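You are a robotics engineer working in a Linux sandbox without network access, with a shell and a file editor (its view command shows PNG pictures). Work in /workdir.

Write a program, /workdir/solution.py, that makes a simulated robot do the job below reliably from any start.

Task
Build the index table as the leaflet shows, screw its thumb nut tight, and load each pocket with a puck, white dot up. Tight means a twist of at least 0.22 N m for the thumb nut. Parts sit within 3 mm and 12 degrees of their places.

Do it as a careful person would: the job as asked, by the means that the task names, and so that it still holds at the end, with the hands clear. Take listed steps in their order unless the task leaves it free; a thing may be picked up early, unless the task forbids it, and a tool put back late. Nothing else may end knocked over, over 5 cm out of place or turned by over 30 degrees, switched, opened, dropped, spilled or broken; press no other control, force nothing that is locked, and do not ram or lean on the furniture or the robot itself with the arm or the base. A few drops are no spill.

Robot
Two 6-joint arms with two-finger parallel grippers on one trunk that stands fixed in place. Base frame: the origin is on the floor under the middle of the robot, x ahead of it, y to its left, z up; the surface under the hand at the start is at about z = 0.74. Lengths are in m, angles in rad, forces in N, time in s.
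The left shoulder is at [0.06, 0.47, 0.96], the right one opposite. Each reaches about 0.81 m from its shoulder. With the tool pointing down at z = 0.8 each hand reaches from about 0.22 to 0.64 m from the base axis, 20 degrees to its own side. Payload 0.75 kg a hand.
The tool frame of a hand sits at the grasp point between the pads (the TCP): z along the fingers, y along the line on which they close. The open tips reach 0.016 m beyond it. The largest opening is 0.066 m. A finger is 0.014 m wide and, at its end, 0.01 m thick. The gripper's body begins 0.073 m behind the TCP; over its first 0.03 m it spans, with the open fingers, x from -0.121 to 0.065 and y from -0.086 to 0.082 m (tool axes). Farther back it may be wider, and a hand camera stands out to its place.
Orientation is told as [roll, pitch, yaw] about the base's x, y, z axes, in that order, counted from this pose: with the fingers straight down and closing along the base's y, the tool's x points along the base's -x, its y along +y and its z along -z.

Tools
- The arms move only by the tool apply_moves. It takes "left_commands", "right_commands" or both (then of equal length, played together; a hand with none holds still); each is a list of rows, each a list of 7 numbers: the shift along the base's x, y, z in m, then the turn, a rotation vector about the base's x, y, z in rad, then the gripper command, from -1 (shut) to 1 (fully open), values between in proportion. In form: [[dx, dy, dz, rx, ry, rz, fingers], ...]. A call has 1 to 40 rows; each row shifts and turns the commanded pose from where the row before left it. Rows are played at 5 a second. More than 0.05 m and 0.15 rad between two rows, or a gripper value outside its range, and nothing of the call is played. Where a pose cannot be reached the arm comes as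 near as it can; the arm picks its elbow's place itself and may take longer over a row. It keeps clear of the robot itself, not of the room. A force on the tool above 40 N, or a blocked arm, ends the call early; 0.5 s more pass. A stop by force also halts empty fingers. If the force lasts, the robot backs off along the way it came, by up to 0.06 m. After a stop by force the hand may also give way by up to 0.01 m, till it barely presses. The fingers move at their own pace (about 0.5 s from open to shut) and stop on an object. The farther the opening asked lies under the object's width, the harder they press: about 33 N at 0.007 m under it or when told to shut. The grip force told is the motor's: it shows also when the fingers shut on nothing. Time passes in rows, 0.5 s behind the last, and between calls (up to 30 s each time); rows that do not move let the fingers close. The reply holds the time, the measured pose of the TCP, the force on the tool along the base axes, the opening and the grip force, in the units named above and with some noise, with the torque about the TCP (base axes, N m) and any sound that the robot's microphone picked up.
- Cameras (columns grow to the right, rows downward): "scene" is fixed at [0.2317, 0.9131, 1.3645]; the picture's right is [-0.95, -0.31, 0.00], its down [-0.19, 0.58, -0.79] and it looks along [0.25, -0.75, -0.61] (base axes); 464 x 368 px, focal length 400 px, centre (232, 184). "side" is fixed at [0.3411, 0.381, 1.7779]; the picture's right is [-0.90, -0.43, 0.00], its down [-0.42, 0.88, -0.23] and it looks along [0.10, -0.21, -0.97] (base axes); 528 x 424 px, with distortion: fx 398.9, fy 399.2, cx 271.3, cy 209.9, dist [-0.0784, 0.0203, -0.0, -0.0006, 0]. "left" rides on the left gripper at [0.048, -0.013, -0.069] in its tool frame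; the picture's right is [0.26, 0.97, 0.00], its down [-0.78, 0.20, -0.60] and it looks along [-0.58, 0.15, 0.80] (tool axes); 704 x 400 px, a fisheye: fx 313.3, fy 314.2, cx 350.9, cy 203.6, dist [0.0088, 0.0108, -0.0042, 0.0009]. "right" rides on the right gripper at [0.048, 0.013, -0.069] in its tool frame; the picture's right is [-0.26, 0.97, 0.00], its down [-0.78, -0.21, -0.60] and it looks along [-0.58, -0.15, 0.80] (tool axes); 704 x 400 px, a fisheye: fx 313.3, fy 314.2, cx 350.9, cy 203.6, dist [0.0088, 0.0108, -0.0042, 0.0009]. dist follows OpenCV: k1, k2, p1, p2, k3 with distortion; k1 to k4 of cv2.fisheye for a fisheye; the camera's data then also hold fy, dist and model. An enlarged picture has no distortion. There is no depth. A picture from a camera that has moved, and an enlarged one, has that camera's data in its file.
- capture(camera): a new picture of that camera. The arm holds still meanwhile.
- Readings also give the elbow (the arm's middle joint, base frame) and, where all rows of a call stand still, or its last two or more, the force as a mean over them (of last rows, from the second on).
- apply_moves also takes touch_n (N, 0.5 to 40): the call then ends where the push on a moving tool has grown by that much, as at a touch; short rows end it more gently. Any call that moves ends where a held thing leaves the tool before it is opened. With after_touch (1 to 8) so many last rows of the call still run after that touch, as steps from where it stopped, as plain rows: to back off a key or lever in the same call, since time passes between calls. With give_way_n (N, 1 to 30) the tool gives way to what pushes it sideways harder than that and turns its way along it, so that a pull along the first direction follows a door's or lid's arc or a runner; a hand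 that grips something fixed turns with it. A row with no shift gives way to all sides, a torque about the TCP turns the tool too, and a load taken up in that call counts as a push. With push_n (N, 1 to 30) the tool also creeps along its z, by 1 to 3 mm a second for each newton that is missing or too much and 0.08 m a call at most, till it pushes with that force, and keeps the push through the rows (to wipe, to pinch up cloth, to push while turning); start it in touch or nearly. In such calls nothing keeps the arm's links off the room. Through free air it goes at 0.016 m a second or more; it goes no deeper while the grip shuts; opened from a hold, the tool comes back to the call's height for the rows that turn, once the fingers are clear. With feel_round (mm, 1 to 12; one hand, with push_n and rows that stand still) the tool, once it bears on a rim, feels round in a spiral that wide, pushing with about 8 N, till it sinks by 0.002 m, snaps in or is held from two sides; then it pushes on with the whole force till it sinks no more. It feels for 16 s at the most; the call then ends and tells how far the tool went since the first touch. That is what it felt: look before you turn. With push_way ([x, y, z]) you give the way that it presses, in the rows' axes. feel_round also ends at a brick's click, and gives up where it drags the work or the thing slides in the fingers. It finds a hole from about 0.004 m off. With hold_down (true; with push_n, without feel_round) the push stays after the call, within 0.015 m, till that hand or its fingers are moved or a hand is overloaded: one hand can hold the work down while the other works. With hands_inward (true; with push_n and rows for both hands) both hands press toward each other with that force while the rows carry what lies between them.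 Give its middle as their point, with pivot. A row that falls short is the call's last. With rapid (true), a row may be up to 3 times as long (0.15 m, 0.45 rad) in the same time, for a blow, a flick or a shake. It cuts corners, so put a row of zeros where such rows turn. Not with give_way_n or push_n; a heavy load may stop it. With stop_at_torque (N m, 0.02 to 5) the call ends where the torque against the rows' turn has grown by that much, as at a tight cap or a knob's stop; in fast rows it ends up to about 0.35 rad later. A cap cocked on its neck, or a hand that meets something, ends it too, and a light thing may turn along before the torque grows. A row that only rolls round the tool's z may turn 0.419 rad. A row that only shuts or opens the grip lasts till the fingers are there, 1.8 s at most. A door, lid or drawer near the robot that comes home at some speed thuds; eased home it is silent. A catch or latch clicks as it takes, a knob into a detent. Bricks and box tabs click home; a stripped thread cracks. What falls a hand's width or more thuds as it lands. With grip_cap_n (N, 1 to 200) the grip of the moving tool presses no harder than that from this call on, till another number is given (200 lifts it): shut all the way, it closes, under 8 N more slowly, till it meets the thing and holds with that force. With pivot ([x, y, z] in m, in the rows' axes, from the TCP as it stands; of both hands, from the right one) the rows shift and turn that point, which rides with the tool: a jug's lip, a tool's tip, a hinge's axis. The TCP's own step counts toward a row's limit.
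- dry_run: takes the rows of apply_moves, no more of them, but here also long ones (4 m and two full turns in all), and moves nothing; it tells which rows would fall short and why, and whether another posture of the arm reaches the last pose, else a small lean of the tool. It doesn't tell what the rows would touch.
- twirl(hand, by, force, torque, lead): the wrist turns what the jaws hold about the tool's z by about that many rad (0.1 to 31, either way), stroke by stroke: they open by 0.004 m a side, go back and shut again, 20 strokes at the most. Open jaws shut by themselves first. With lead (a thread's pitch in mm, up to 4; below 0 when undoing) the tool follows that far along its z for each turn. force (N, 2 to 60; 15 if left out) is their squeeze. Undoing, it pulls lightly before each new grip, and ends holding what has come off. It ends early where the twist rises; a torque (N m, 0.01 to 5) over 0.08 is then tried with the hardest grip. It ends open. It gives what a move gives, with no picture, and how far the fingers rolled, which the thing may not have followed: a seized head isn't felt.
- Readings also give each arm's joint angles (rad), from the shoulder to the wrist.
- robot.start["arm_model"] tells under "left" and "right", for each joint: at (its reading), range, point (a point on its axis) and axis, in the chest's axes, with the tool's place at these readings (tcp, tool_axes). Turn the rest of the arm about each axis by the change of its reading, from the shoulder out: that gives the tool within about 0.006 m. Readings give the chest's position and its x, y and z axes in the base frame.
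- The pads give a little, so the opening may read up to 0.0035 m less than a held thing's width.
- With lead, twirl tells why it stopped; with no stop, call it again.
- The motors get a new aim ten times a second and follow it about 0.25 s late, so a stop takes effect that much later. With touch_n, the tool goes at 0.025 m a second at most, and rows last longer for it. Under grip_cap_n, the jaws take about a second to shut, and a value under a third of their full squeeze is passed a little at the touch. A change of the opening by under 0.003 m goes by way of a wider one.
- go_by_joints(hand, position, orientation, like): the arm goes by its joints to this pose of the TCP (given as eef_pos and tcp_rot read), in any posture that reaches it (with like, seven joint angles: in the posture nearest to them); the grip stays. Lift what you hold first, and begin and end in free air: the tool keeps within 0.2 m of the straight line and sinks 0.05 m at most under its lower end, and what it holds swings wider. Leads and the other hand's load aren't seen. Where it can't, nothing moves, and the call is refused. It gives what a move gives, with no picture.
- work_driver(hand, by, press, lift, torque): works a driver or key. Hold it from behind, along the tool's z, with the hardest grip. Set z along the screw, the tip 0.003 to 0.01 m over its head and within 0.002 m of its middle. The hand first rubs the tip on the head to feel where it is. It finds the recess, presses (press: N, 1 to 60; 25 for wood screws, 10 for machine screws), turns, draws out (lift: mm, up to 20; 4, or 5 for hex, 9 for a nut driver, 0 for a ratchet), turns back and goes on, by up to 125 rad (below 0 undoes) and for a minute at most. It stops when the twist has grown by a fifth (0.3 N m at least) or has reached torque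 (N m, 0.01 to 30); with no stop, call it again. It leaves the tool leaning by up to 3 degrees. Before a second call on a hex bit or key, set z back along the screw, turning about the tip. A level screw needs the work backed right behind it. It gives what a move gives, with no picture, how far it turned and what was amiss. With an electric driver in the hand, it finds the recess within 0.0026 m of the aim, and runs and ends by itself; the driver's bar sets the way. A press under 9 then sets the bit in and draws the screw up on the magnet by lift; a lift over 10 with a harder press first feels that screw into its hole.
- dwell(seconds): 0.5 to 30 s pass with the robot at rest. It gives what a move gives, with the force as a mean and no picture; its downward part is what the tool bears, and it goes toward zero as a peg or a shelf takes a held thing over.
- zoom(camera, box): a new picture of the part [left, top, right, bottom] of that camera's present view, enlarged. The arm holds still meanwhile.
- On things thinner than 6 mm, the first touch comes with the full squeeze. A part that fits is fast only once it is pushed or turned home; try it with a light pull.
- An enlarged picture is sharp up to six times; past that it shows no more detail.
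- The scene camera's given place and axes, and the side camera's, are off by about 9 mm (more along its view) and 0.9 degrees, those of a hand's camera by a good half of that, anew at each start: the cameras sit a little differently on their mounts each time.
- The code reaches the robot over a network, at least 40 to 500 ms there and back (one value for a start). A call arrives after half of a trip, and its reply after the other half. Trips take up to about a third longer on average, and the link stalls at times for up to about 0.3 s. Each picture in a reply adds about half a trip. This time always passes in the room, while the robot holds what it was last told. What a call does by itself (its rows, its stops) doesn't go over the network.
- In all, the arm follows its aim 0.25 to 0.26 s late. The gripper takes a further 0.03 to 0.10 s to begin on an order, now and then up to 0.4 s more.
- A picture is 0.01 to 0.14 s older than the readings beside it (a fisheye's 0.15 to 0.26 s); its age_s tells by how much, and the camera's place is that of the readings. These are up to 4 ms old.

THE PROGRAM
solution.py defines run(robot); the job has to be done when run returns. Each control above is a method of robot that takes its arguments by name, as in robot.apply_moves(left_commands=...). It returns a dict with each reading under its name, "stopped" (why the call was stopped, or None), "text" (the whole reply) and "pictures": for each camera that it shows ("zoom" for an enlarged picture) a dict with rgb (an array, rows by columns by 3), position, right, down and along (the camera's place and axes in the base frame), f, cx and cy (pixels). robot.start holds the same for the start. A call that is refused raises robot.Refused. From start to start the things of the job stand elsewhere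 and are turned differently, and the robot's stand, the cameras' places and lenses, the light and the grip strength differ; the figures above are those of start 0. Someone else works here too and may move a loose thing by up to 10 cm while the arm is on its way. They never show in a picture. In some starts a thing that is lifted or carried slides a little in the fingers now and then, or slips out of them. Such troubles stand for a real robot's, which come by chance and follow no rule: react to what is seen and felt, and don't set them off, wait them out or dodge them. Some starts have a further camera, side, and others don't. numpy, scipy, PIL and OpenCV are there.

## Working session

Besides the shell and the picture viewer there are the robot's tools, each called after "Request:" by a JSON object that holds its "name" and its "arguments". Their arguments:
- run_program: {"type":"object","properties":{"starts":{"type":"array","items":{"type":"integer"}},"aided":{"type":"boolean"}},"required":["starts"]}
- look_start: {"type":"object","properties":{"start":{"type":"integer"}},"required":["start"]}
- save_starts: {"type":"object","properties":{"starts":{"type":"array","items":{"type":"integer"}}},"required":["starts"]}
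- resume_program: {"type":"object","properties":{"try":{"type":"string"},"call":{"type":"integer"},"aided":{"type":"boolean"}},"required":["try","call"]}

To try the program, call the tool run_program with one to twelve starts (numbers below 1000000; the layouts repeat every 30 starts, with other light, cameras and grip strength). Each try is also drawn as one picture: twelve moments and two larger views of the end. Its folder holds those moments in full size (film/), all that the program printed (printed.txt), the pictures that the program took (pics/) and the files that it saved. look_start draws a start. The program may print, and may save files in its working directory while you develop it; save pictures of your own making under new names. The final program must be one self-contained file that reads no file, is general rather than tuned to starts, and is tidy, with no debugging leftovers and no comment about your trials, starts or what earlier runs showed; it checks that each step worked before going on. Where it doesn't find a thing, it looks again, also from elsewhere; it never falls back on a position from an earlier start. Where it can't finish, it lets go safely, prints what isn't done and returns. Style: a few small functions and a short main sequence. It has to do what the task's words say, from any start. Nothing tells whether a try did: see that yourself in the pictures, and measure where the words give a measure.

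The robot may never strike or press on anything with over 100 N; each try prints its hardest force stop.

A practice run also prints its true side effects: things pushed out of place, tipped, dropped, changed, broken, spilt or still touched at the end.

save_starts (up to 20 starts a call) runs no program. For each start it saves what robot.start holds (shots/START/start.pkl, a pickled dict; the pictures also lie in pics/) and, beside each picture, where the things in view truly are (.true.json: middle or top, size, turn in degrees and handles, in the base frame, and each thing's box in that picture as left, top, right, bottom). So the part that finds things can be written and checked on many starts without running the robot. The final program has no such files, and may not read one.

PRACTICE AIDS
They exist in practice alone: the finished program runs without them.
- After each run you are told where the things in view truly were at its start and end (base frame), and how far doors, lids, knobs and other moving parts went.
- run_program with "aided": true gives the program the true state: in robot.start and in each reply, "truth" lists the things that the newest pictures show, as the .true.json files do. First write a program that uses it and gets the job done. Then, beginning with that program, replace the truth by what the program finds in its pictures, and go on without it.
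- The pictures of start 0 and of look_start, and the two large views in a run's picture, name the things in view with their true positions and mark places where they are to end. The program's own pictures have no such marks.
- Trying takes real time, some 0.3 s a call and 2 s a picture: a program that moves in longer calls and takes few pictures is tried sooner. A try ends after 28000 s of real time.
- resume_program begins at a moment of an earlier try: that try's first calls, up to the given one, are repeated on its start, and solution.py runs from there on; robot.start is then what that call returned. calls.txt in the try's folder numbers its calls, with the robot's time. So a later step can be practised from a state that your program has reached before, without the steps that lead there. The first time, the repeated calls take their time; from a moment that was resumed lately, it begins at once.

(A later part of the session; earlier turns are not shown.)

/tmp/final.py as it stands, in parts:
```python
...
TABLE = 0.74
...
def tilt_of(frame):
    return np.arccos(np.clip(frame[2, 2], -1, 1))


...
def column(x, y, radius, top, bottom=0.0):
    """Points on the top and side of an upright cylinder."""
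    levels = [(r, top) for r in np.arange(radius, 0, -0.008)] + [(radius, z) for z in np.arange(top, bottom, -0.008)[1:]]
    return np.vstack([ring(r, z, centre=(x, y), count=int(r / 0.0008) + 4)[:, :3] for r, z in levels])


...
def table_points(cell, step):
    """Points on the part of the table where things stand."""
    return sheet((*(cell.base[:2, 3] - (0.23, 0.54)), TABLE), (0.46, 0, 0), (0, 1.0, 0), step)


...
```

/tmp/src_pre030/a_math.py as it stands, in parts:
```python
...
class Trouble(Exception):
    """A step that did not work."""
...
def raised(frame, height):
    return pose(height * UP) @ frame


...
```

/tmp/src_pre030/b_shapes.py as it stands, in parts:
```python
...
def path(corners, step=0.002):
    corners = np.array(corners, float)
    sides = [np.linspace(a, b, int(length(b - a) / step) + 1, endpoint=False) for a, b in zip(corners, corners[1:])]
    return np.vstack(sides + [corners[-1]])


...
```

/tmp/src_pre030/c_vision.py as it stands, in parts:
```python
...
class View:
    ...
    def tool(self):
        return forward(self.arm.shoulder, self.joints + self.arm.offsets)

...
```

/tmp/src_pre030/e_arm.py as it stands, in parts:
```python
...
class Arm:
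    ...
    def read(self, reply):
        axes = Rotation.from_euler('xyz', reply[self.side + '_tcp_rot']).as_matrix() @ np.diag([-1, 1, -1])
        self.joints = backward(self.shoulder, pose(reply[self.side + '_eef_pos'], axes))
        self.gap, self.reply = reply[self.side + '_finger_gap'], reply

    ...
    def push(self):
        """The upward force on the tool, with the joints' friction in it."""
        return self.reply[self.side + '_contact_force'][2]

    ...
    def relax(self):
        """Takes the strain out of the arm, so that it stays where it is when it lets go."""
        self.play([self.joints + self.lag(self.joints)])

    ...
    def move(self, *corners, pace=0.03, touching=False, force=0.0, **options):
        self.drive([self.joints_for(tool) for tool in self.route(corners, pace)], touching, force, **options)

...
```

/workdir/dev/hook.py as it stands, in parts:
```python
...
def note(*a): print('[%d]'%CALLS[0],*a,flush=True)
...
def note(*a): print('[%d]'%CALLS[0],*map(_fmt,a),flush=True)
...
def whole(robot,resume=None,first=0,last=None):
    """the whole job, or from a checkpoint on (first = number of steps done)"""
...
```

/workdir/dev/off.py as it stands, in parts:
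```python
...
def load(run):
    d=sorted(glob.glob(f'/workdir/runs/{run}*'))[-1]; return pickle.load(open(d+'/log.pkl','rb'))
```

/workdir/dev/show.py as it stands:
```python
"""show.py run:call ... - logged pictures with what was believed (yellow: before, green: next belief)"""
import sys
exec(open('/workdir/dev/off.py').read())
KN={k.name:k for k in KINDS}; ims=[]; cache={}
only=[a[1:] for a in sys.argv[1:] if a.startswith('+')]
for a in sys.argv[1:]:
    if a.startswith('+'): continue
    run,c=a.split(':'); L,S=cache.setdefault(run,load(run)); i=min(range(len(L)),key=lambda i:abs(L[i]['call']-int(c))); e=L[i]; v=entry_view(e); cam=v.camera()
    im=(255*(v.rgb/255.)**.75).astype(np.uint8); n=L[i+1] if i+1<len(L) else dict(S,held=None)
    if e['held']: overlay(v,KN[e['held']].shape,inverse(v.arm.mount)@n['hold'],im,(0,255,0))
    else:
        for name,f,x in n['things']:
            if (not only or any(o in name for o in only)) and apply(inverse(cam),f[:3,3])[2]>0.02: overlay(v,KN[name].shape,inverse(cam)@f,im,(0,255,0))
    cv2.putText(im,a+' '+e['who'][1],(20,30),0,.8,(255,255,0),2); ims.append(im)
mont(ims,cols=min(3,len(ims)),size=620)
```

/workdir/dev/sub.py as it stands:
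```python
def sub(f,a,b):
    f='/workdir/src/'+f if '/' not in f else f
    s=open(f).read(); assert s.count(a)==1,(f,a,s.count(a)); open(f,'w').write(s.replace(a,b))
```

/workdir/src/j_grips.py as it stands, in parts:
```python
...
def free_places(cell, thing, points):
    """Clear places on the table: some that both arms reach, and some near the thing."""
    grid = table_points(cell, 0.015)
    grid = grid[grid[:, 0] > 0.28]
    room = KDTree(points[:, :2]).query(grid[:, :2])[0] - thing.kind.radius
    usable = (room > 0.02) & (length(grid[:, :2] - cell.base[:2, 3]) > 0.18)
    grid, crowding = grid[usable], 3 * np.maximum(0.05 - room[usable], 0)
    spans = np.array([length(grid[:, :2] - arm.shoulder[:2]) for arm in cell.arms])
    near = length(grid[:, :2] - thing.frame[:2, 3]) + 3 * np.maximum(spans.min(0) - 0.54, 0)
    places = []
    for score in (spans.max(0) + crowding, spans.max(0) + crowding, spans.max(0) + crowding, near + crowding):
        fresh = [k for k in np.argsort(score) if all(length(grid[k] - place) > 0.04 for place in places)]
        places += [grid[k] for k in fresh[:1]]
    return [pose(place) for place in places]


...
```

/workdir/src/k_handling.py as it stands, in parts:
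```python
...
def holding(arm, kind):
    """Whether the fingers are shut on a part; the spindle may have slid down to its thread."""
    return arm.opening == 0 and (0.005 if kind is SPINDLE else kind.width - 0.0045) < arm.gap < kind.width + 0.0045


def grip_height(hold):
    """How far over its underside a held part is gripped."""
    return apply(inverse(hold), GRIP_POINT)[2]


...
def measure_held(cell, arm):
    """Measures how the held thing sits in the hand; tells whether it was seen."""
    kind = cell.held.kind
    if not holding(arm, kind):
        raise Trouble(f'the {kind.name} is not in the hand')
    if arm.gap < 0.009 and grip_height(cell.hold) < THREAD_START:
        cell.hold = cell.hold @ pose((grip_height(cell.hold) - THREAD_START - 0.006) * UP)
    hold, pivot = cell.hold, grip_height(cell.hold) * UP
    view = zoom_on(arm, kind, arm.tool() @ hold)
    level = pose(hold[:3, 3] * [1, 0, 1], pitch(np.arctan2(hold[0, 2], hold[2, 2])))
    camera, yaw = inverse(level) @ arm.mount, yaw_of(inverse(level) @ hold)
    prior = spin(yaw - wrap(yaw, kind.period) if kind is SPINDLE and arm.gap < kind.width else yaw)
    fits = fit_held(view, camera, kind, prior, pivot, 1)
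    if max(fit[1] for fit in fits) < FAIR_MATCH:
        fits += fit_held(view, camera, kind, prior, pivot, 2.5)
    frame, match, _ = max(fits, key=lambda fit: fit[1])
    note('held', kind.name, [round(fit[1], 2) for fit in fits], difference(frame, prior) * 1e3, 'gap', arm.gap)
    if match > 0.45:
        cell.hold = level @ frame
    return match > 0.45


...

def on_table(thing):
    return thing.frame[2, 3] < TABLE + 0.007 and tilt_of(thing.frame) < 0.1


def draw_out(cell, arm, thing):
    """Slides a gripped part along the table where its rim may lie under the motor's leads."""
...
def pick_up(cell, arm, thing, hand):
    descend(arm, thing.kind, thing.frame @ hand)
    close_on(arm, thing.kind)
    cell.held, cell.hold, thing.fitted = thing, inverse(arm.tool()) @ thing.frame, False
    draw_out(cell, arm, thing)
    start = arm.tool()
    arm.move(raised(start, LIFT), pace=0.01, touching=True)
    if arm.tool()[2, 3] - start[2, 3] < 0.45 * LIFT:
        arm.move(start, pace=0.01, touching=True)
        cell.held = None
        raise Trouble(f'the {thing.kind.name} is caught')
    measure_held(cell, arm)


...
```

```bash
cd /workdir; cut -c1-200 runs/030_start14/notes.txt; cat > solution.py <<'EOF'
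exec(open('/workdir/dev/hook.py').read())
def run(robot): whole(robot,('027_start19',97),1,2)
EOF
```

```text
[190] == checkpoint surveyed real 272 s cpu 1 s sim 0 s
[190] == checkpoint room real 272 s cpu 1 s sim 0 s
[190] plan spindle right cost 3.55 9.02 lean 0.85 [0.2803 0.0584 0.7400]
[195] measure spindle 0.66 [1.6 -2.4 -0.7 -0.4 8.4 -27.4]
[208] pick spindle [0.8 0.4 3.6 1.3 -2.7 -3.0]
[212] held spindle [0.49 0.64 0.62 0.63] [-11.8 2.1 -8.6 18.4 94.7 -0.1] gap 0.0062
[214] held spindle [0.71 0.71 0.71 0.71] [7.1 3.1 3.1 25.4 -134.3 -0.3] gap 0.0062
[215]   sink 1.5 [3.6 -4.4 3.5 -6.2 -24.5 -9.2] [-0.70 0.90 2.60]
[216]   sink 3 [3.8 -3.6 3.2 -4.6 -20.8 -13.6] [-2.20 -1.70 7.70]
[218]   sink 4.5 [1.7 -1.9 2.2 0.6 -17.6 -14.8] [1.90 3.00 10.10]
[221] held spindle [0.61 0.56 0.70 0.56] [-18.2 3.5 2.9 28.9 179.8 -0.0] gap 0.0061
the spindle does not go down
[224] held spindle [0.58 0.66 0.66 0.66] [-5.2 4.1 -0.4 33.9 59.2 -0.0] gap 0.0061
[229]   lined up [-0.5 -0.1 0.0 -1.5 -4.3 -0.7] 1.6
[230]   dip 0.0065 [-0.2 -1.3 -3.1 -5.5 3.5 2.4] [1.10 1.40 -1.00]
[231]   dip 0.0095 [-1.3 -1.6 -5.5 -8.5 8.0 6.5] [0.60 1.60 -3.40]
[232]   sink 1.5 [-0.8 0.1 0.6 -0.8 0.8 3.6] [1.00 1.10 -0.50]
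[236] measure spindle 0.19 [-9.5 2.7 5.1 51.8 6.0 -6.4]
the spindle is not seen where it was put
[241] measure spindle 0.32 [-4.0 -9.3 -0.4 -32.8 -5.3 152.7]
[244] measure spindle 0.21 [-0.4 -6.3 -5.6 39.1 -38.1 174.7]
[249] spindle fits [0.77 0.56 0.18]
[249] spindle 0.77 [0.6047 -0.1127 0.7492] 1.63
[249] plan spindle right cost 3.63 9.54 lean 1.0 [0.2803 -0.0759 0.7400]
[252] measure spindle 0.7 [0.5 -1.5 -0.7 -37.9 -4.0 -5.6]
[264] pick spindle [0.2 -0.1 -2.2 7.8 5.9 2.0]
[267] held spindle [0.66 0.66 0.66 0.66] [1.7 0.5 0.1 10.2 -2.9 0.1] gap 0.0116
[269] held spindle [0.75 0.75 0.75 0.75] [-1.9 0.5 0.2 12.9 24.4 -0.2] gap 0.0116
[270]   sink 1.5 [2.2 0.0 1.3 9.0 -12.2 9.2] [-0.70 -0.60 0.00]
[271]   sink 3 [2.5 -0.8 0.2 6.2 -12.4 12.4] [-8.60 -8.30 0.30]
[275] measure spindle 0.58 [3.5 -0.7 0.3 8.0 2.9 16.9]
[275] plan spindle left cost 0.52 0.52 lean 0.1 [0.5103 0.2103 0.7570]
[281] measure spindle 0.77 [-0.2 -3.2 -0.9 -9.6 -0.6 15.0]
[284] pick spindle [-0.3 0.6 -0.6 7.6 0.0 -1.4]
[288] held spindle [0.74 0.73 0.73 0.64] [-0.2 0.7 -0.2 4.1 -8.3 0.0] gap 0.0111
[291] held spindle [0.76 0.76 0.49 0.52] [-1.3 0.2 0.1 -1.4 11.8 0.1] gap 0.0111
[301]   lined up [0.3 1.0 0.0 5.6 -2.2 -0.9] 0.8
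[302]   dip 0.0065 [-0.6 0.8 -1.8 0.3 3.7 -1.1] [1.30 0.00 0.40]
[303]   dip 0.0095 [0.0 0.5 -5.2 1.7 2.3 -0.8] [-1.70 1.00 -2.40]
[304]   sink 1.5 [0.3 0.4 -1.1 1.2 0.0 -1.1] [0.90 -1.60 -0.20]
[309] measure spindle 0.75 [-0.3 0.2 0.6 -2.0 -1.8 6.1]
[309] == checkpoint spindle real 536 s cpu 43 s sim 666 s
FINISHED True
[313] == checkpoint end real 542 s cpu 43 s sim 677 s
```

Request:
{"name": "resume_program", "arguments": {"try": "027_start19", "call": 97}}

```text
start 19: the program ran to its end; ended at 397 s after 72 calls; force stops 0; side effects: none; picture: runs/031_start19/film.png
truly, at the start (base frame, m): ball bearing middle [0.488, 0.018, 0.757], turned -178.0 degrees; spindle middle [0.469, -0.199, 0.803], turned -116.0 degrees; geneva cross middle [0.31, -0.077, 0.751], turned 98.0 degrees; drive crank middle [0.371, -0.195, 0.753], turned -94.0 degrees; spacer sleeve middle [0.328, 0.065, 0.748], turned -132.0 degrees; index disc middle [0.522, 0.304, 0.754], turned 175.0 degrees; clamp washer middle [0.624, -0.159, 0.744], turned 146.0 degrees; work puck middle [0.406, 0.153, 0.749], turned -68.0 degrees; work puck middle [0.35, 0.35, 0.749], turned -125.0 degrees; work puck middle [0.317, 0.431, 0.749], turned 39.0 degrees; work puck middle [0.393, 0.034, 0.749], turned -148.0 degrees; thumb nut middle [0.549, -0.314, 0.75], turned -78.0 degrees; peg board middle [0.499, -0.138, 0.754], turned -116.0 degrees
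truly, at the end (base frame, m): ball bearing middle [0.505, 0.116, 0.775], turned -175.0 degrees; spindle middle [0.505, 0.115, 0.812], turned 45.0 degrees; geneva cross middle [0.31, -0.077, 0.751], turned 98.0 degrees; drive crank middle [0.371, -0.195, 0.753], turned -94.0 degrees; spacer sleeve middle [0.328, 0.065, 0.748], turned -132.0 degrees; index disc middle [0.522, 0.304, 0.754], turned 175.0 degrees; clamp washer middle [0.624, -0.159, 0.744], turned 146.0 degrees; work puck middle [0.406, 0.153, 0.749], turned -68.0 degrees; work puck middle [0.35, 0.35, 0.749], turned -125.0 degrees; work puck middle [0.317, 0.431, 0.749], turned 39.0 degrees; work puck middle [0.393, 0.034, 0.749], turned -148.0 degrees; thumb nut middle [0.549, -0.314, 0.75], turned -78.0 degrees
```

```bash
cd /workdir; cut -c1-200 runs/031_start19/notes.txt; python3 dev/show.py 030_start14:195 030_start14:212 030_start14:214 030_start14:221 030_start14:224 030_start14:236
```

```text
[97] == checkpoint surveyed real 130 s cpu 1 s sim 0 s
[97] == checkpoint room real 130 s cpu 1 s sim 0 s
[97] plan spindle right cost 3.26 3.26 lean 0.85 [0.5061 0.1187 0.7570]
[101] measure spindle 0.76 [-0.1 -2.4 -1.0 -8.7 -0.3 -16.3]
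[104] pick spindle [0.0 0.5 -0.8 6.7 1.6 0.8]
[107] held spindle [0.78 0.77 0.77 0.78] [-0.2 0.3 0.2 5.8 7.3 0.0] gap 0.0114
[108] !! stopped in row 9 (right hand): the held thing left the tool; the commanded pose is now the measured one None []
the right arm ended its move early: stopped in row 9 (right hand): the held thing left the tool; the commanded pose is now the measured one
[114] spindle fits [0.39 0.37 0.24]
[114] spindle 0.39 [0.4469 -0.1770 0.7479] 1.64
[115] spindle fits [0.40 0.31 0.20]
[115] spindle 0.4 [0.4922 -0.0775 0.7534] 1.73
[116] spindle fits [0.25 0.31 0.18]
[116] spindle 0.31 [0.4813 -0.1725 0.7549] 1.56
[117] board 0.43 [0.4716 -0.1946 0.7396] -2.011377113190616
[120] spindle fits [0.76 0.48 0.14]
[120] spindle 0.76 [0.6372 -0.2616 0.7490] 1.66
[120] plan spindle right cost 3.14 11.0 lean 2.0 [0.4373 -0.0961 0.7525]
[123] measure spindle 0.68 [2.6 -2.5 -0.3 -41.6 -8.1 10.1]
[128] pick spindle [-0.1 0.0 0.2 2.6 1.1 0.5]
[131] held spindle [0.71 0.71 0.70 0.81] [6.7 -0.4 -2.7 -1.5 -59.0 0.1] gap 0.0112
[133] held spindle [0.74 0.69 0.68 0.62] [0.5 -0.4 0.2 2.2 -4.4 0.3] gap 0.0112
[134]   sink 1.5 [-1.0 -0.8 -1.2 -4.3 14.5 1.3] [-3.80 -3.50 0.80]
[139] measure spindle 0.75 [-4.0 0.8 -5.4 27.0 -9.0 7.5]
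[139] plan spindle left cost 4.26 4.26 lean 1.0 [0.5061 0.1187 0.7570]
[144] measure spindle 0.68 [2.3 -1.0 -3.3 -16.6 68.5 -0.2]
[147] pick spindle [-0.2 0.3 -0.9 1.5 0.1 -1.8]
[151] held spindle [0.71 0.71 0.71 0.71] [2.8 0.6 -0.2 7.2 -2.8 -0.0] gap 0.011
[155] held spindle [0.78 0.78 0.78 0.78] [5.3 0.3 -0.0 4.1 -45.2 0.1] gap 0.011
[157]   lined up [0.1 0.3 0.0 2.9 -3.8 -0.5] 1.7
[158]   dip 0.0065 [-0.8 0.6 -3.1 0.8 5.0 -1.9] [-0.10 -0.50 -1.70]
[159]   dip 0.0095 [-0.9 0.7 -7.6 2.6 6.8 -5.4] [5.10 -8.00 -1.10]
[160]   sink 1.5 [-0.9 0.1 -0.6 1.3 7.1 -3.9] [-5.40 8.10 0.60]
[165] measure spindle 0.54 [0.6 -0.7 -1.1 -10.4 6.3 -2.0]
[165] == checkpoint spindle real 296 s cpu 37 s sim 386 s
FINISHED True
[169] == checkpoint end real 303 s cpu 37 s sim 397 s
```

View /tmp/a.png

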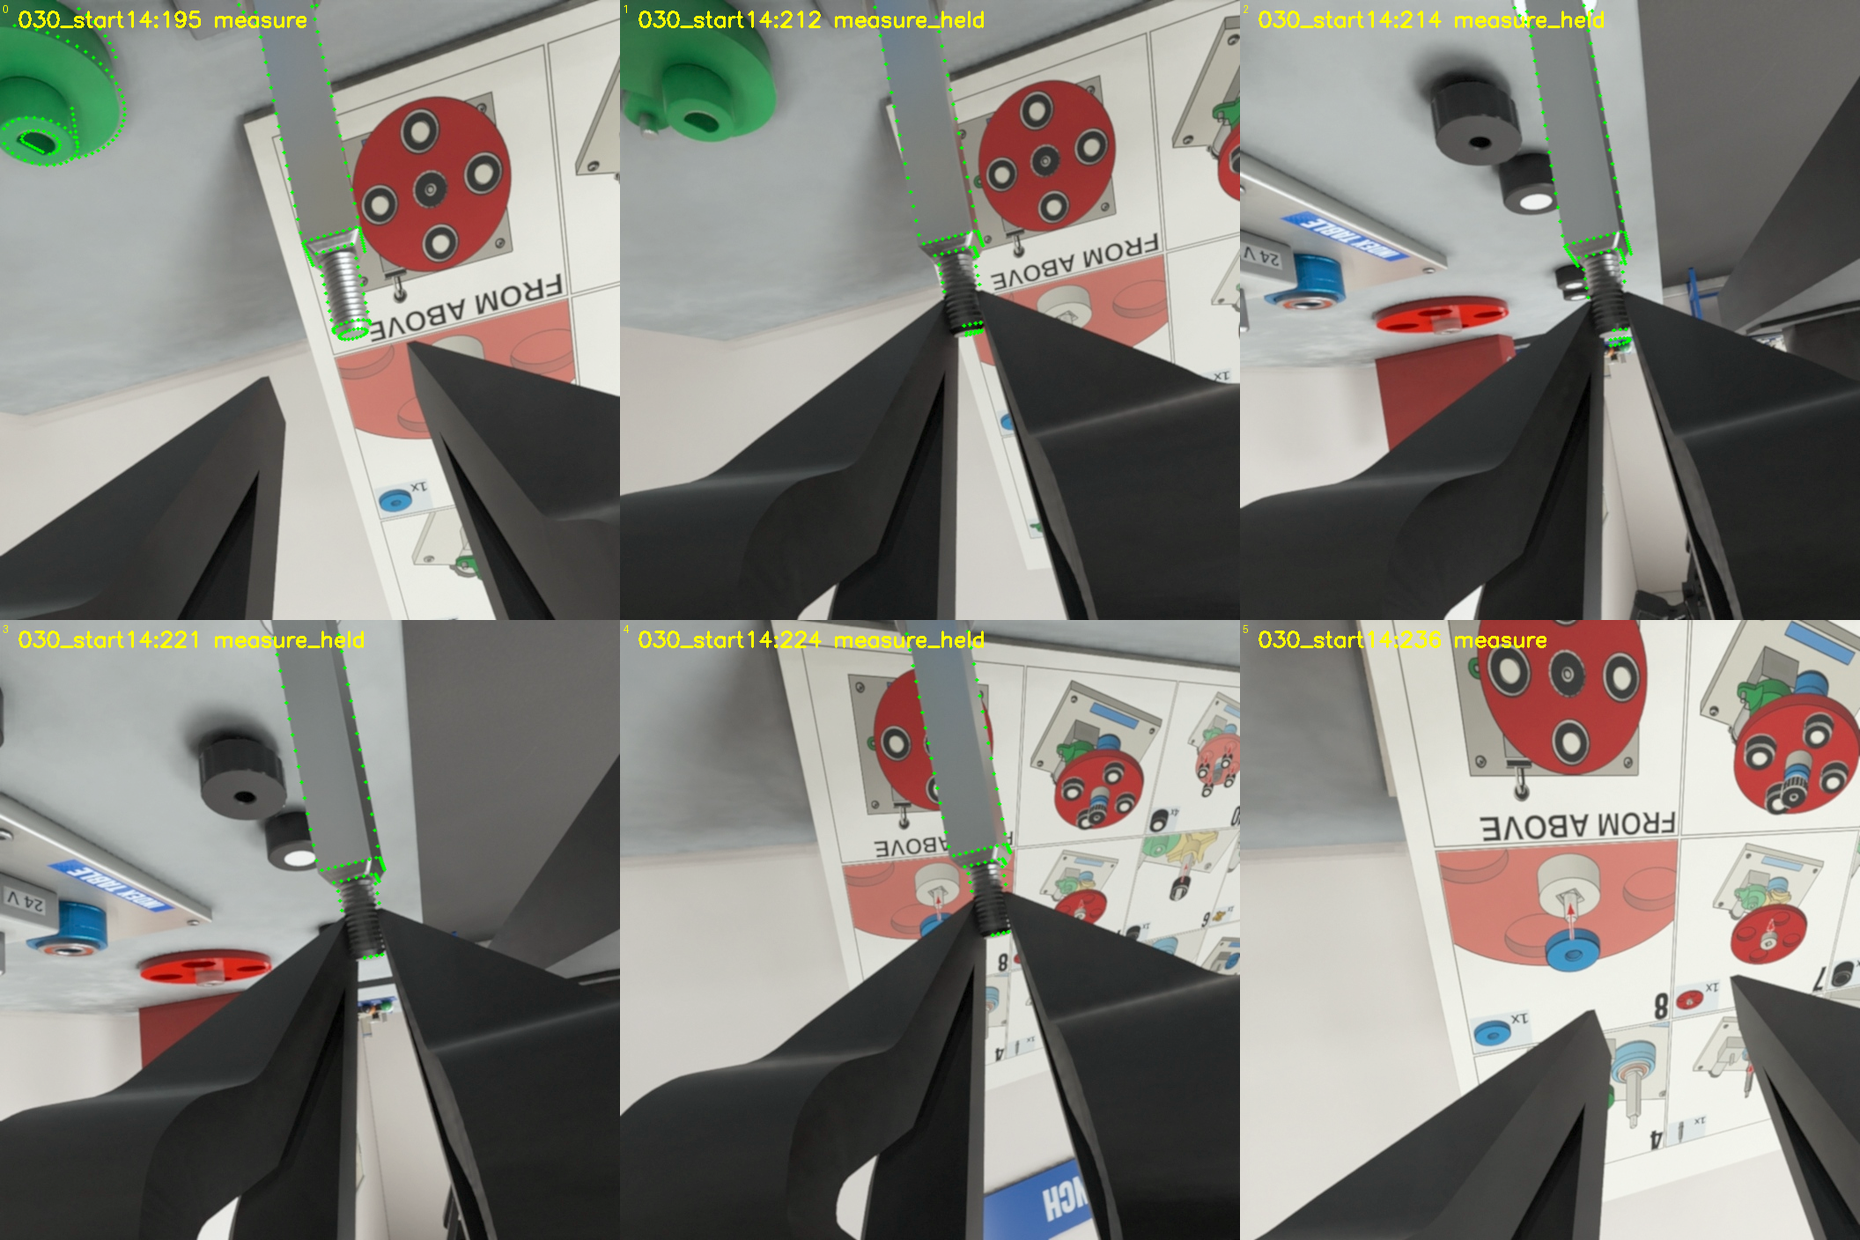

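```bash
cd /workdir; cat > /tmp/t8.py <<'EOF'
import pickle,sys,numpy as np
np.set_printoptions(precision=4,suppress=True,linewidth=200)
run,side,a,b=sys.argv[1],sys.argv[2],int(sys.argv[3]),int(sys.argv[4])
for c,name,r,k in pickle.load(open(f'/workdir/runs/{run}/replies.pkl','rb')):
    if a<=c<=b:
        rows=np.array(k.get(side+'_commands',[[0]*7]))
        print(c,name,len(rows),'sum',(rows[:,:6].sum(0)*1e3).round(1),'pos',np.array(r[side+'_eef_pos']),'F',r[side+'_contact_force'],'gap',r[side+'_finger_gap'],'q',np.array(r[side+'_joint angles']).round(3)[[0,1,3,4,5,6]],r.get('stopped'))
EOF
python3 /tmp/t8.py 030_start14 right 191 213; echo; python3 /tmp/t8.py 027_start14 right 191 203;echo;  python3 /tmp/t8.py 030_start14 right 252 267
```

```text
191 apply_moves 1 sum [0. 0. 0. 0. 0. 0.] pos [ 0.2728 -0.5188  1.07  ] F [-0.4, 0.5, 0.2] gap 0.046 q [-0.216 -0.49   2.004 -0.009  1.592 -0.262] None
192 apply_moves 30 sum [ 328.   468.8 -164.6   49.9 -837.   -54.7] pos [ 0.5988 -0.0544  0.8876] F [-2.6, -3.5, -1.3] gap 0.046 q [ 0.824  0.949  0.848 -0.826  0.881  1.229] None
193 apply_moves 2 sum [0. 0. 0. 0. 0. 0.] pos [ 0.5987 -0.0547  0.8888] F [-7.7, -7.6, 0.2] gap 0.0242 q [ 0.824  0.949  0.845 -0.824  0.888  1.229] None
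196 apply_moves 6 sum [ 13.5   2.  -28.7  -2.8  -4.7 -13.6] pos [ 0.6112 -0.0508  0.8619] F [-4.6, -5.0, 0.7] gap 0.0242 q [ 0.817  1.054  0.737 -0.833  0.892  1.234] None
197 apply_moves 5 sum [ 0.7 -1.6  1.  -9.2 -6.  -3.1] pos [ 0.6116 -0.0515  0.8626] F [-2.2, -1.7, 0.9] gap 0.0242 q [ 0.817  1.054  0.737 -0.838  0.892  1.234] None
198 apply_moves 7 sum [  9.9  -1.4 -20.5   0.7   5.7  -2.8] pos [ 0.6215 -0.0528  0.8384] F [4.0, 4.5, -1.3] gap 0.0242 q [ 0.803  1.136  0.649 -0.822  0.894  1.21 ] None
199 apply_moves 5 sum [-0.5 -0.4  3.6  5.8 -4.4 -0.6] pos [ 0.6207 -0.0545  0.8409] F [1.6, 2.6, -0.6] gap 0.0242 q [ 0.803  1.119  0.677 -0.836  0.885  1.227] None
200 apply_moves 5 sum [0.4 1.3 3.2 4.4 0.5 1.8] pos [ 0.6212 -0.0529  0.8435] F [0.1, 0.6, -1.2] gap 0.0242 q [ 0.803  1.119  0.668 -0.827  0.885  1.216] None
201 apply_moves 5 sum [ 0.  -0.2 -2.3  1.5  0.6 -3. ] pos [ 0.6214 -0.0523  0.8371] F [8.3, 8.9, -2.6] gap 0.0242 q [ 0.803  1.138  0.648 -0.819  0.89   1.215] None
202 apply_moves 5 sum [-0.4 -1.   4.7 -1.6 -5.5  2.2] pos [ 0.621  -0.054   0.8434] F [9.8, 10.0, -2.6] gap 0.0242 q [ 0.803  1.114  0.681 -0.834  0.881  1.225] None
203 apply_moves 5 sum [ 0.2  0.9 -1.4  2.   3.   0.2] pos [ 0.6212 -0.0538  0.8471] F [-9.2, -8.0, -0.3] gap 0.0242 q [ 0.803  1.112  0.668 -0.826  0.892  1.22 ] None
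204 apply_moves 5 sum [ 0.   0.8 -5.  -3.4  1.3  6.5] pos [ 0.6213 -0.0513  0.8414] F [4.7, 6.1, -0.8] gap 0.0242 q [ 0.803  1.124  0.667 -0.824  0.876  1.215] None
205 apply_moves 5 sum [-0.1 -1.8 -0.1 -3.6  0.7 -8.9] pos [ 0.6209 -0.0552  0.84  ] F [-6.9, -6.2, -0.5] gap 0.0242 q [ 0.803  1.122  0.672 -0.833  0.89   1.22 ] None
206 apply_moves 5 sum [ 0.2  2.   0.3 10.2 -1.8  4.9] pos [ 0.6214 -0.0519  0.8392] F [8.0, 9.1, -1.7] gap 0.0242 q [ 0.803  1.124  0.675 -0.834  0.869  1.234] None
207 apply_moves 5 sum [-0.3 -1.3  1.  -7.2  2.1 -2.2] pos [ 0.6204 -0.0536  0.8382] F [2.1, 2.8, -1.8] gap 0.0242 q [ 0.803  1.119  0.686 -0.833  0.874  1.227] None
208 apply_moves 5 sum [ 0.7  0.3  4.   2.1 -1.7 -3. ] pos [ 0.6209 -0.0535  0.8412] F [7.0, 8.0, -1.8] gap 0.0242 q [ 0.803  1.119  0.677 -0.831  0.88   1.222] None
209 apply_moves 2 sum [0. 0. 0. 0. 0. 0.] pos [ 0.6206 -0.0549  0.8415] F [-5.9, -5.5, -0.2] gap 0.0115 q [ 0.803  1.117  0.677 -0.829  0.888  1.222] None
210 apply_moves 7 sum [-1.4 -3.1 34.6 -6.8  0.6 -6.2] pos [ 0.6204 -0.0556  0.8762] F [-6.9, -6.9, -2.6] gap 0.0062 q [ 0.803  1.077  0.639 -0.784  0.951  1.152] None
213 apply_moves 33 sum [-347.3  104.9  -24.2  165.8   68.  1623.6] pos [0.2752 0.0459 0.8657] F [0.3, -0.1, -0.3] gap 0.0062 q [ 1.049  0.499  1.824  1.646  0.365 -2.056] None

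191 apply_moves 1 sum [0. 0. 0. 0. 0. 0.] pos [ 0.273  -0.5183  1.0698] F [0.3, -0.6, -0.3] gap 0.0461 q [-0.213 -0.49   2.005 -0.012  1.59  -0.257] None
192 apply_moves 30 sum [ 328.   468.8 -164.6   49.9 -837.   -54.7] pos [ 0.5992 -0.0538  0.8867] F [-0.5, 0.5, -0.6] gap 0.0461 q [ 0.824  0.956  0.836 -0.82   0.888  1.227] None
193 apply_moves 2 sum [0. 0. 0. 0. 0. 0.] pos [ 0.5991 -0.0528  0.8869] F [4.6, 4.6, -0.7] gap 0.024 q [ 0.826  0.956  0.836 -0.819  0.885  1.227] None
195 apply_moves 6 sum [ 13.5   0.7 -26.6  -6.2  -6.3 -23.1] pos [ 0.6107 -0.0518  0.863 ] F [-2.5, -1.8, 1.0] gap 0.024 q [ 0.819  1.056  0.726 -0.831  0.906  1.232] None
196 apply_moves 5 sum [ 1.8 -0.5 -4.6  3.2 -0.9  0.9] pos [ 0.6123 -0.0515  0.8562] F [1.4, 1.3, -0.6] gap 0.024 q [ 0.815  1.068  0.726 -0.831  0.892  1.234] None
197 apply_moves 5 sum [ 0.1 -1.   2.   0.5 -1.5 -6. ] pos [ 0.6133 -0.0521  0.859 ] F [5.7, 7.1, -1.1] gap 0.024 q [ 0.815  1.068  0.721 -0.84   0.897  1.243] None
198 apply_moves 7 sum [  8.7  -0.7 -16.9  -1.8   5.6   0.5] pos [ 0.6206 -0.0529  0.8422] F [5.3, 6.6, -0.7] gap 0.024 q [ 0.805  1.124  0.663 -0.827  0.89   1.225] None
199 apply_moves 2 sum [0. 0. 0. 0. 0. 0.] pos [ 0.6206 -0.0529  0.8415] F [3.7, 3.3, 0.3] gap 0.0113 q [ 0.805  1.122  0.667 -0.829  0.888  1.225] None
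200 apply_moves 7 sum [-1.6 -1.  35.  -0.2 -2.9  1.5] pos [ 0.62   -0.0545  0.8659] F [12.1, 12.6, 0.3] gap 0.0066 q [ 0.805  1.091  0.642 -0.792  0.939  1.168] None
201 apply_moves 9 sum [ -2.4   2.    8.   -3.2 -19.1 212.9] pos [ 0.6186 -0.0522  0.8858] F [-2.6, -2.7, 0.8] gap 0.0066 q [ 0.766  0.925  0.915 -0.773  0.668  1.054] None
202 apply_moves 7 sum [ -0.8   0.3 -18.4  -8.9  11.9  -3.3] pos [ 0.621  -0.0511  0.8855] F [-4.8, -5.1, 7.1] gap 0.0066 q [ 0.768  0.934  0.908 -0.799  0.663  1.075] None
203 apply_moves 14 sum [  0.3  -7.8  -9.8 -27.6   3.2 502.8] pos [ 0.6255 -0.0566  0.8866] F [4.7, 2.8, 9.3] gap 0.0065 q [ 0.627  0.838  1.098  0.065  0.3   -0.112] None

253 apply_moves 6 sum [  8.5  -4.  -30.1 -11.9   1.7   0.3] pos [ 0.5582 -0.0973  0.7752] F [1.5, 1.3, -0.4] gap 0.0237 q [ 0.784  0.935  1.18  -0.75   0.696 -1.826] None
254 apply_moves 7 sum [  7.9  -0.3 -18.3   0.1  -1.6   3.4] pos [ 0.5649 -0.0975  0.7605] F [-2.9, -3.6, 0.9] gap 0.0237 q [ 0.775  0.981  1.143 -0.761  0.684 -1.822] None
255 apply_moves 5 sum [ 0.6 -0.2 -3.2 -1.7 -4.5  1.6] pos [ 0.5661 -0.0958  0.7586] F [1.2, 2.5, 1.9] gap 0.0238 q [ 0.777  0.986  1.143 -0.78   0.67  -1.81 ] None
256 apply_moves 5 sum [-0.5 -2.  -1.7  1.5 13.6 -4.4] pos [ 0.5661 -0.0961  0.7587] F [-1.8, -1.5, 3.8] gap 0.0236 q [ 0.773  0.986  1.14  -0.761  0.674 -1.829] None
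257 apply_moves 5 sum [-0.5 -1.7 -0.4 -4.9  3.2 -7.4] pos [ 0.5661 -0.0966  0.7587] F [-0.7, -0.2, 2.6] gap 0.0231 q [ 0.773  0.986  1.14  -0.761  0.675 -1.82 ] None
258 apply_moves 5 sum [-0.5 -1.2 -1.1 -8.   3.   0.9] pos [ 0.5655 -0.0975  0.7588] F [0.6, 2.4, 1.7] gap 0.0238 q [ 0.773  0.986  1.138 -0.761  0.682 -1.826] None
259 apply_moves 5 sum [ 0.1 -0.3  0.1 -1.8 -0.6  0.2] pos [ 0.5655 -0.0975  0.7588] F [1.4, 1.9, 3.0] gap 0.0238 q [ 0.773  0.986  1.138 -0.761  0.682 -1.826] None
260 apply_moves 5 sum [ 0.1 -0.3  0.1 -1.8 -0.6  0.2] pos [ 0.5655 -0.0975  0.7588] F [4.0, 4.9, 0.5] gap 0.0238 q [ 0.773  0.986  1.138 -0.761  0.682 -1.826] None
261 apply_moves 5 sum [ 0.1 -0.3 -1.1 -1.2 -0.9 -0.4] pos [ 0.5655 -0.0975  0.7588] F [-0.3, 1.5, 2.8] gap 0.0238 q [ 0.773  0.986  1.138 -0.759  0.682 -1.827] None
262 apply_moves 5 sum [ 0.1 -0.3 -1.1 -1.2 -0.9 -0.3] pos [ 0.5654 -0.0976  0.7588] F [2.0, 2.9, 2.6] gap 0.0237 q [ 0.775  0.986  1.14  -0.766  0.682 -1.824] None
263 apply_moves 5 sum [ 0.1 -0.2 -1.3  1.2 -1.3 -2.5] pos [ 0.5653 -0.0977  0.7588] F [-3.7, -3.0, 4.8] gap 0.0242 q [ 0.775  0.986  1.14  -0.771  0.684 -1.817] None
264 apply_moves 5 sum [ 0.1 -0.  -1.   0.2 -1.2  0.1] pos [ 0.5653 -0.0975  0.7587] F [-7.2, -4.1, 8.4] gap 0.0234 q [ 0.777  0.988  1.14  -0.777  0.686 -1.812] None
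265 apply_moves 2 sum [0. 0. 0. 0. 0. 0.] pos [ 0.5652 -0.0966  0.7586] F [-5.5, -1.1, 6.3] gap 0.0116 q [ 0.777  0.988  1.138 -0.771  0.684 -1.813] None
266 apply_moves 7 sum [-0.6  0.7 36.   2.  -1.5 -2.2] pos [ 0.5615 -0.1035  0.7753] F [6.5, 7.5, -4.4] gap 0.0116 q [ 0.773  0.941  1.161 -0.724  0.724 -1.869] None
```

```bash
cd /workdir; cat > /tmp/e5.py <<'EOF'
import sys; sys.path.insert(0,'/workdir/dev')
from sub import sub
sub('k_handling.py','''    if arm.tool()[2, 3] - start[2, 3] < 0.45 * LIFT:
        arm.move(start, pace=0.01, touching=True)
        cell.held = None
        raise Trouble(f'the {thing.kind.name} is caught')
''','''    note('lifted', round(arm.tool()[2, 3] - start[2, 3], 4), arm.push())
    if has_slid(arm) or arm.tool()[2, 3] - start[2, 3] < 0.38 * LIFT:
        arm.move(raised(start, 0.02 * has_slid(arm)), pace=0.01, touching=True)
        arm.relax()
        cell.held = None
        raise Trouble(f'the {thing.kind.name} does not come up with the hand')
''')
sub('k_handling.py','''    """Whether the fingers are shut on a part; the spindle may have slid down to its thread."""
    return arm.opening == 0 and (0.005 if kind is SPINDLE else kind.width - 0.0045) < arm.gap < kind.width + 0.0045
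''','''    return arm.opening == 0 and (0.005 if kind is SPINDLE else kind.width - 0.0045) < arm.gap < kind.width + 0.0045


def has_slid(arm):
    """Whether the fingers are shut on no more than the spindle's thread."""
    return arm.gap < 0.009
''')
sub('k_handling.py',"    if arm.gap < 0.009 and grip_height","    if has_slid(arm) and grip_height")
EOF
python3 /tmp/e5.py; cat > solution.py <<'EOF'
exec(open('/workdir/dev/hook.py').read())
def run(robot): whole(robot,('027_start35',310),-1,0)
EOF
```

```text
(no output)
```

Request:
{"name": "resume_program", "arguments": {"try": "027_start35", "call": 310}}

```text
start 35: the program ran to its end; ended at 899 s after 75 calls; force stops 0; side effects: none; picture: runs/032_start35/film.png
truly, at the start (base frame, m): ball bearing middle [0.527, -0.076, 0.745], turned 35.0 degrees; spindle middle [0.47, -0.271, 0.803], turned -125.0 degrees; geneva cross middle [0.626, 0.014, 0.752], turned 118.0 degrees; drive crank middle [0.368, 0.095, 0.753], turned 15.0 degrees; spacer sleeve middle [0.327, -0.236, 0.748], turned 6.0 degrees; index disc middle [0.559, 0.231, 0.754], turned 1.0 degrees; clamp washer middle [0.334, -0.239, 0.76], turned -82.0 degrees; work puck middle [0.404, 0.425, 0.749], turned 122.0 degrees; work puck middle [0.424, 0.311, 0.749], turned 138.0 degrees; work puck middle [0.35, 0.202, 0.749], turned -63.0 degrees; work puck middle [0.323, -0.042, 0.749], turned 0.0 degrees; thumb nut middle [0.311, -0.105, 0.75], turned -87.0 degrees; peg board middle [0.51, -0.216, 0.754], turned -125.0 degrees
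truly, at the end (base frame, m): ball bearing middle [0.527, -0.076, 0.745], turned 35.0 degrees; spindle middle [0.47, -0.271, 0.803], turned -125.0 degrees; geneva cross middle [0.458, -0.116, 0.751], turned 101.0 degrees; drive crank middle [0.368, 0.095, 0.753], turned 15.0 degrees; spacer sleeve middle [0.328, -0.243, 0.748], turned 9.0 degrees; index disc middle [0.559, 0.231, 0.754], turned 1.0 degrees; clamp washer middle [0.292, 0.035, 0.744], turned -63.0 degrees; work puck middle [0.404, 0.425, 0.749], turned 122.0 degrees; work puck middle [0.424, 0.311, 0.749], turned 138.0 degrees; work puck middle [0.35, 0.202, 0.749], turned -63.0 degrees; work puck middle [0.323, -0.042, 0.749], turned 0.0 degrees; thumb nut middle [0.311, -0.105, 0.75], turned -87.0 degrees
```

```bash
cd /workdir; cut -c1-200 runs/032_start35/notes.txt | grep -v inspect
```

```text
[310] == checkpoint surveyed real 400 s cpu 1 s sim 0 s
[310] room drive crank 0.01 0.01 0.002 0.01
[310] room geneva cross 8.68 inf -0.0042 0.03
[313] measure geneva cross 0.83 [-2.8 -3.3 5.9 2.4 22.3 -1.1]
[317] measure geneva cross 0.78 [0.1 0.3 0.2 -2.6 0.3 1.7]
[327] pick geneva cross [0.9 0.5 -0.1 1.5 -5.9 0.9]
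[328] draw out [0.0227 0.0169 0.0020]
[330] lifted 0.0195 -4.5
[332] held geneva cross [0.79 0.79 0.79 0.79] [0.1 0.4 -0.4 4.8 -8.4 -2.3] gap 0.0237
[334] held geneva cross [0.80 0.80 0.80 0.80] [-0.1 0.4 -0.0 6.3 1.1 2.2] gap 0.0237
[335]   sink 1.5 [1.8 1.3 -0.3 9.4 -0.3 13.5] [0.80 -2.00 -1.70]
[339] measure geneva cross 0.82 [4.1 0.2 -0.3 5.3 4.0 21.4]
[339] room index disc 0.01 0.01 0.0014 0.0
[339] room clamp washer 0.01 0.01 0.0146 0.0
[344] measure clamp washer 0.75 [-1.2 0.9 0.5 -1.0 -2.7 -0.1]
[349] pick clamp washer [0.3 0.0 0.8 0.1 -3.1 3.5]
[351] lifted 0.0345 -1.5
[353] held clamp washer [0.81 0.81 0.81 0.81] [-0.9 0.2 1.5 -5.0 11.7 0.0] gap 0.0326
[356] held clamp washer [0.79 0.79 0.79 0.79] [-0.0 0.2 0.1 -4.9 -0.3 -0.0] gap 0.0326
[357]   sink 1.5 [8.7 6.9 12.1 22.7 -27.0 -3.1] [-0.50 -0.50 14.80]
[358]   sink 3 [9.1 7.6 11.7 23.6 -29.8 2.0] [-0.50 -0.50 16.90]
[362] held clamp washer [0.29 0.31 0.32 0.31 0.31 0.30 0.36 0.33] [-16.9 -0.7 -22.1 -2.7 415.9 -0.0] gap 0.0327
the clamp washer does not go down
[365] held clamp washer [0.25 0.25 0.25 0.25 0.25 0.87 0.87 0.87] [-2.0 0.1 2.0 -4.5 589.6 0.1] gap 0.0317
[366]   sink 1.5 [-0.5 3.3 5.3 12.5 -4.7 -7.3] [0.90 1.50 4.20]
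[367]   sink 3 [-0.5 3.3 5.2 10.9 -1.2 -7.7] [-0.10 -0.70 4.50]
[369]   sink 4.5 [-0.5 2.7 5.1 7.1 -3.6 -8.5] [-2.10 -3.00 10.20]
[373] held clamp washer [0.88 0.88 0.88 0.88] [-0.9 0.3 0.2 -3.3 5.3 0.0] gap 0.0318
the clamp washer does not go down
[381] room thumb nut 0.01 0.01 0.0019 0.0
[381] room work puck 0.01 0.01 0.0038 0.0
[381] room work puck 0.01 0.01 0.0004 0.0
[381] room work puck 0.01 0.01 0.0009 0.0
[381] room work puck 0.01 0.01 0.0005 0.0
[381] == checkpoint room real 577 s cpu 33 s sim 877 s
FINISHED True
[385] == checkpoint end real 589 s cpu 33 s sim 899 s
```

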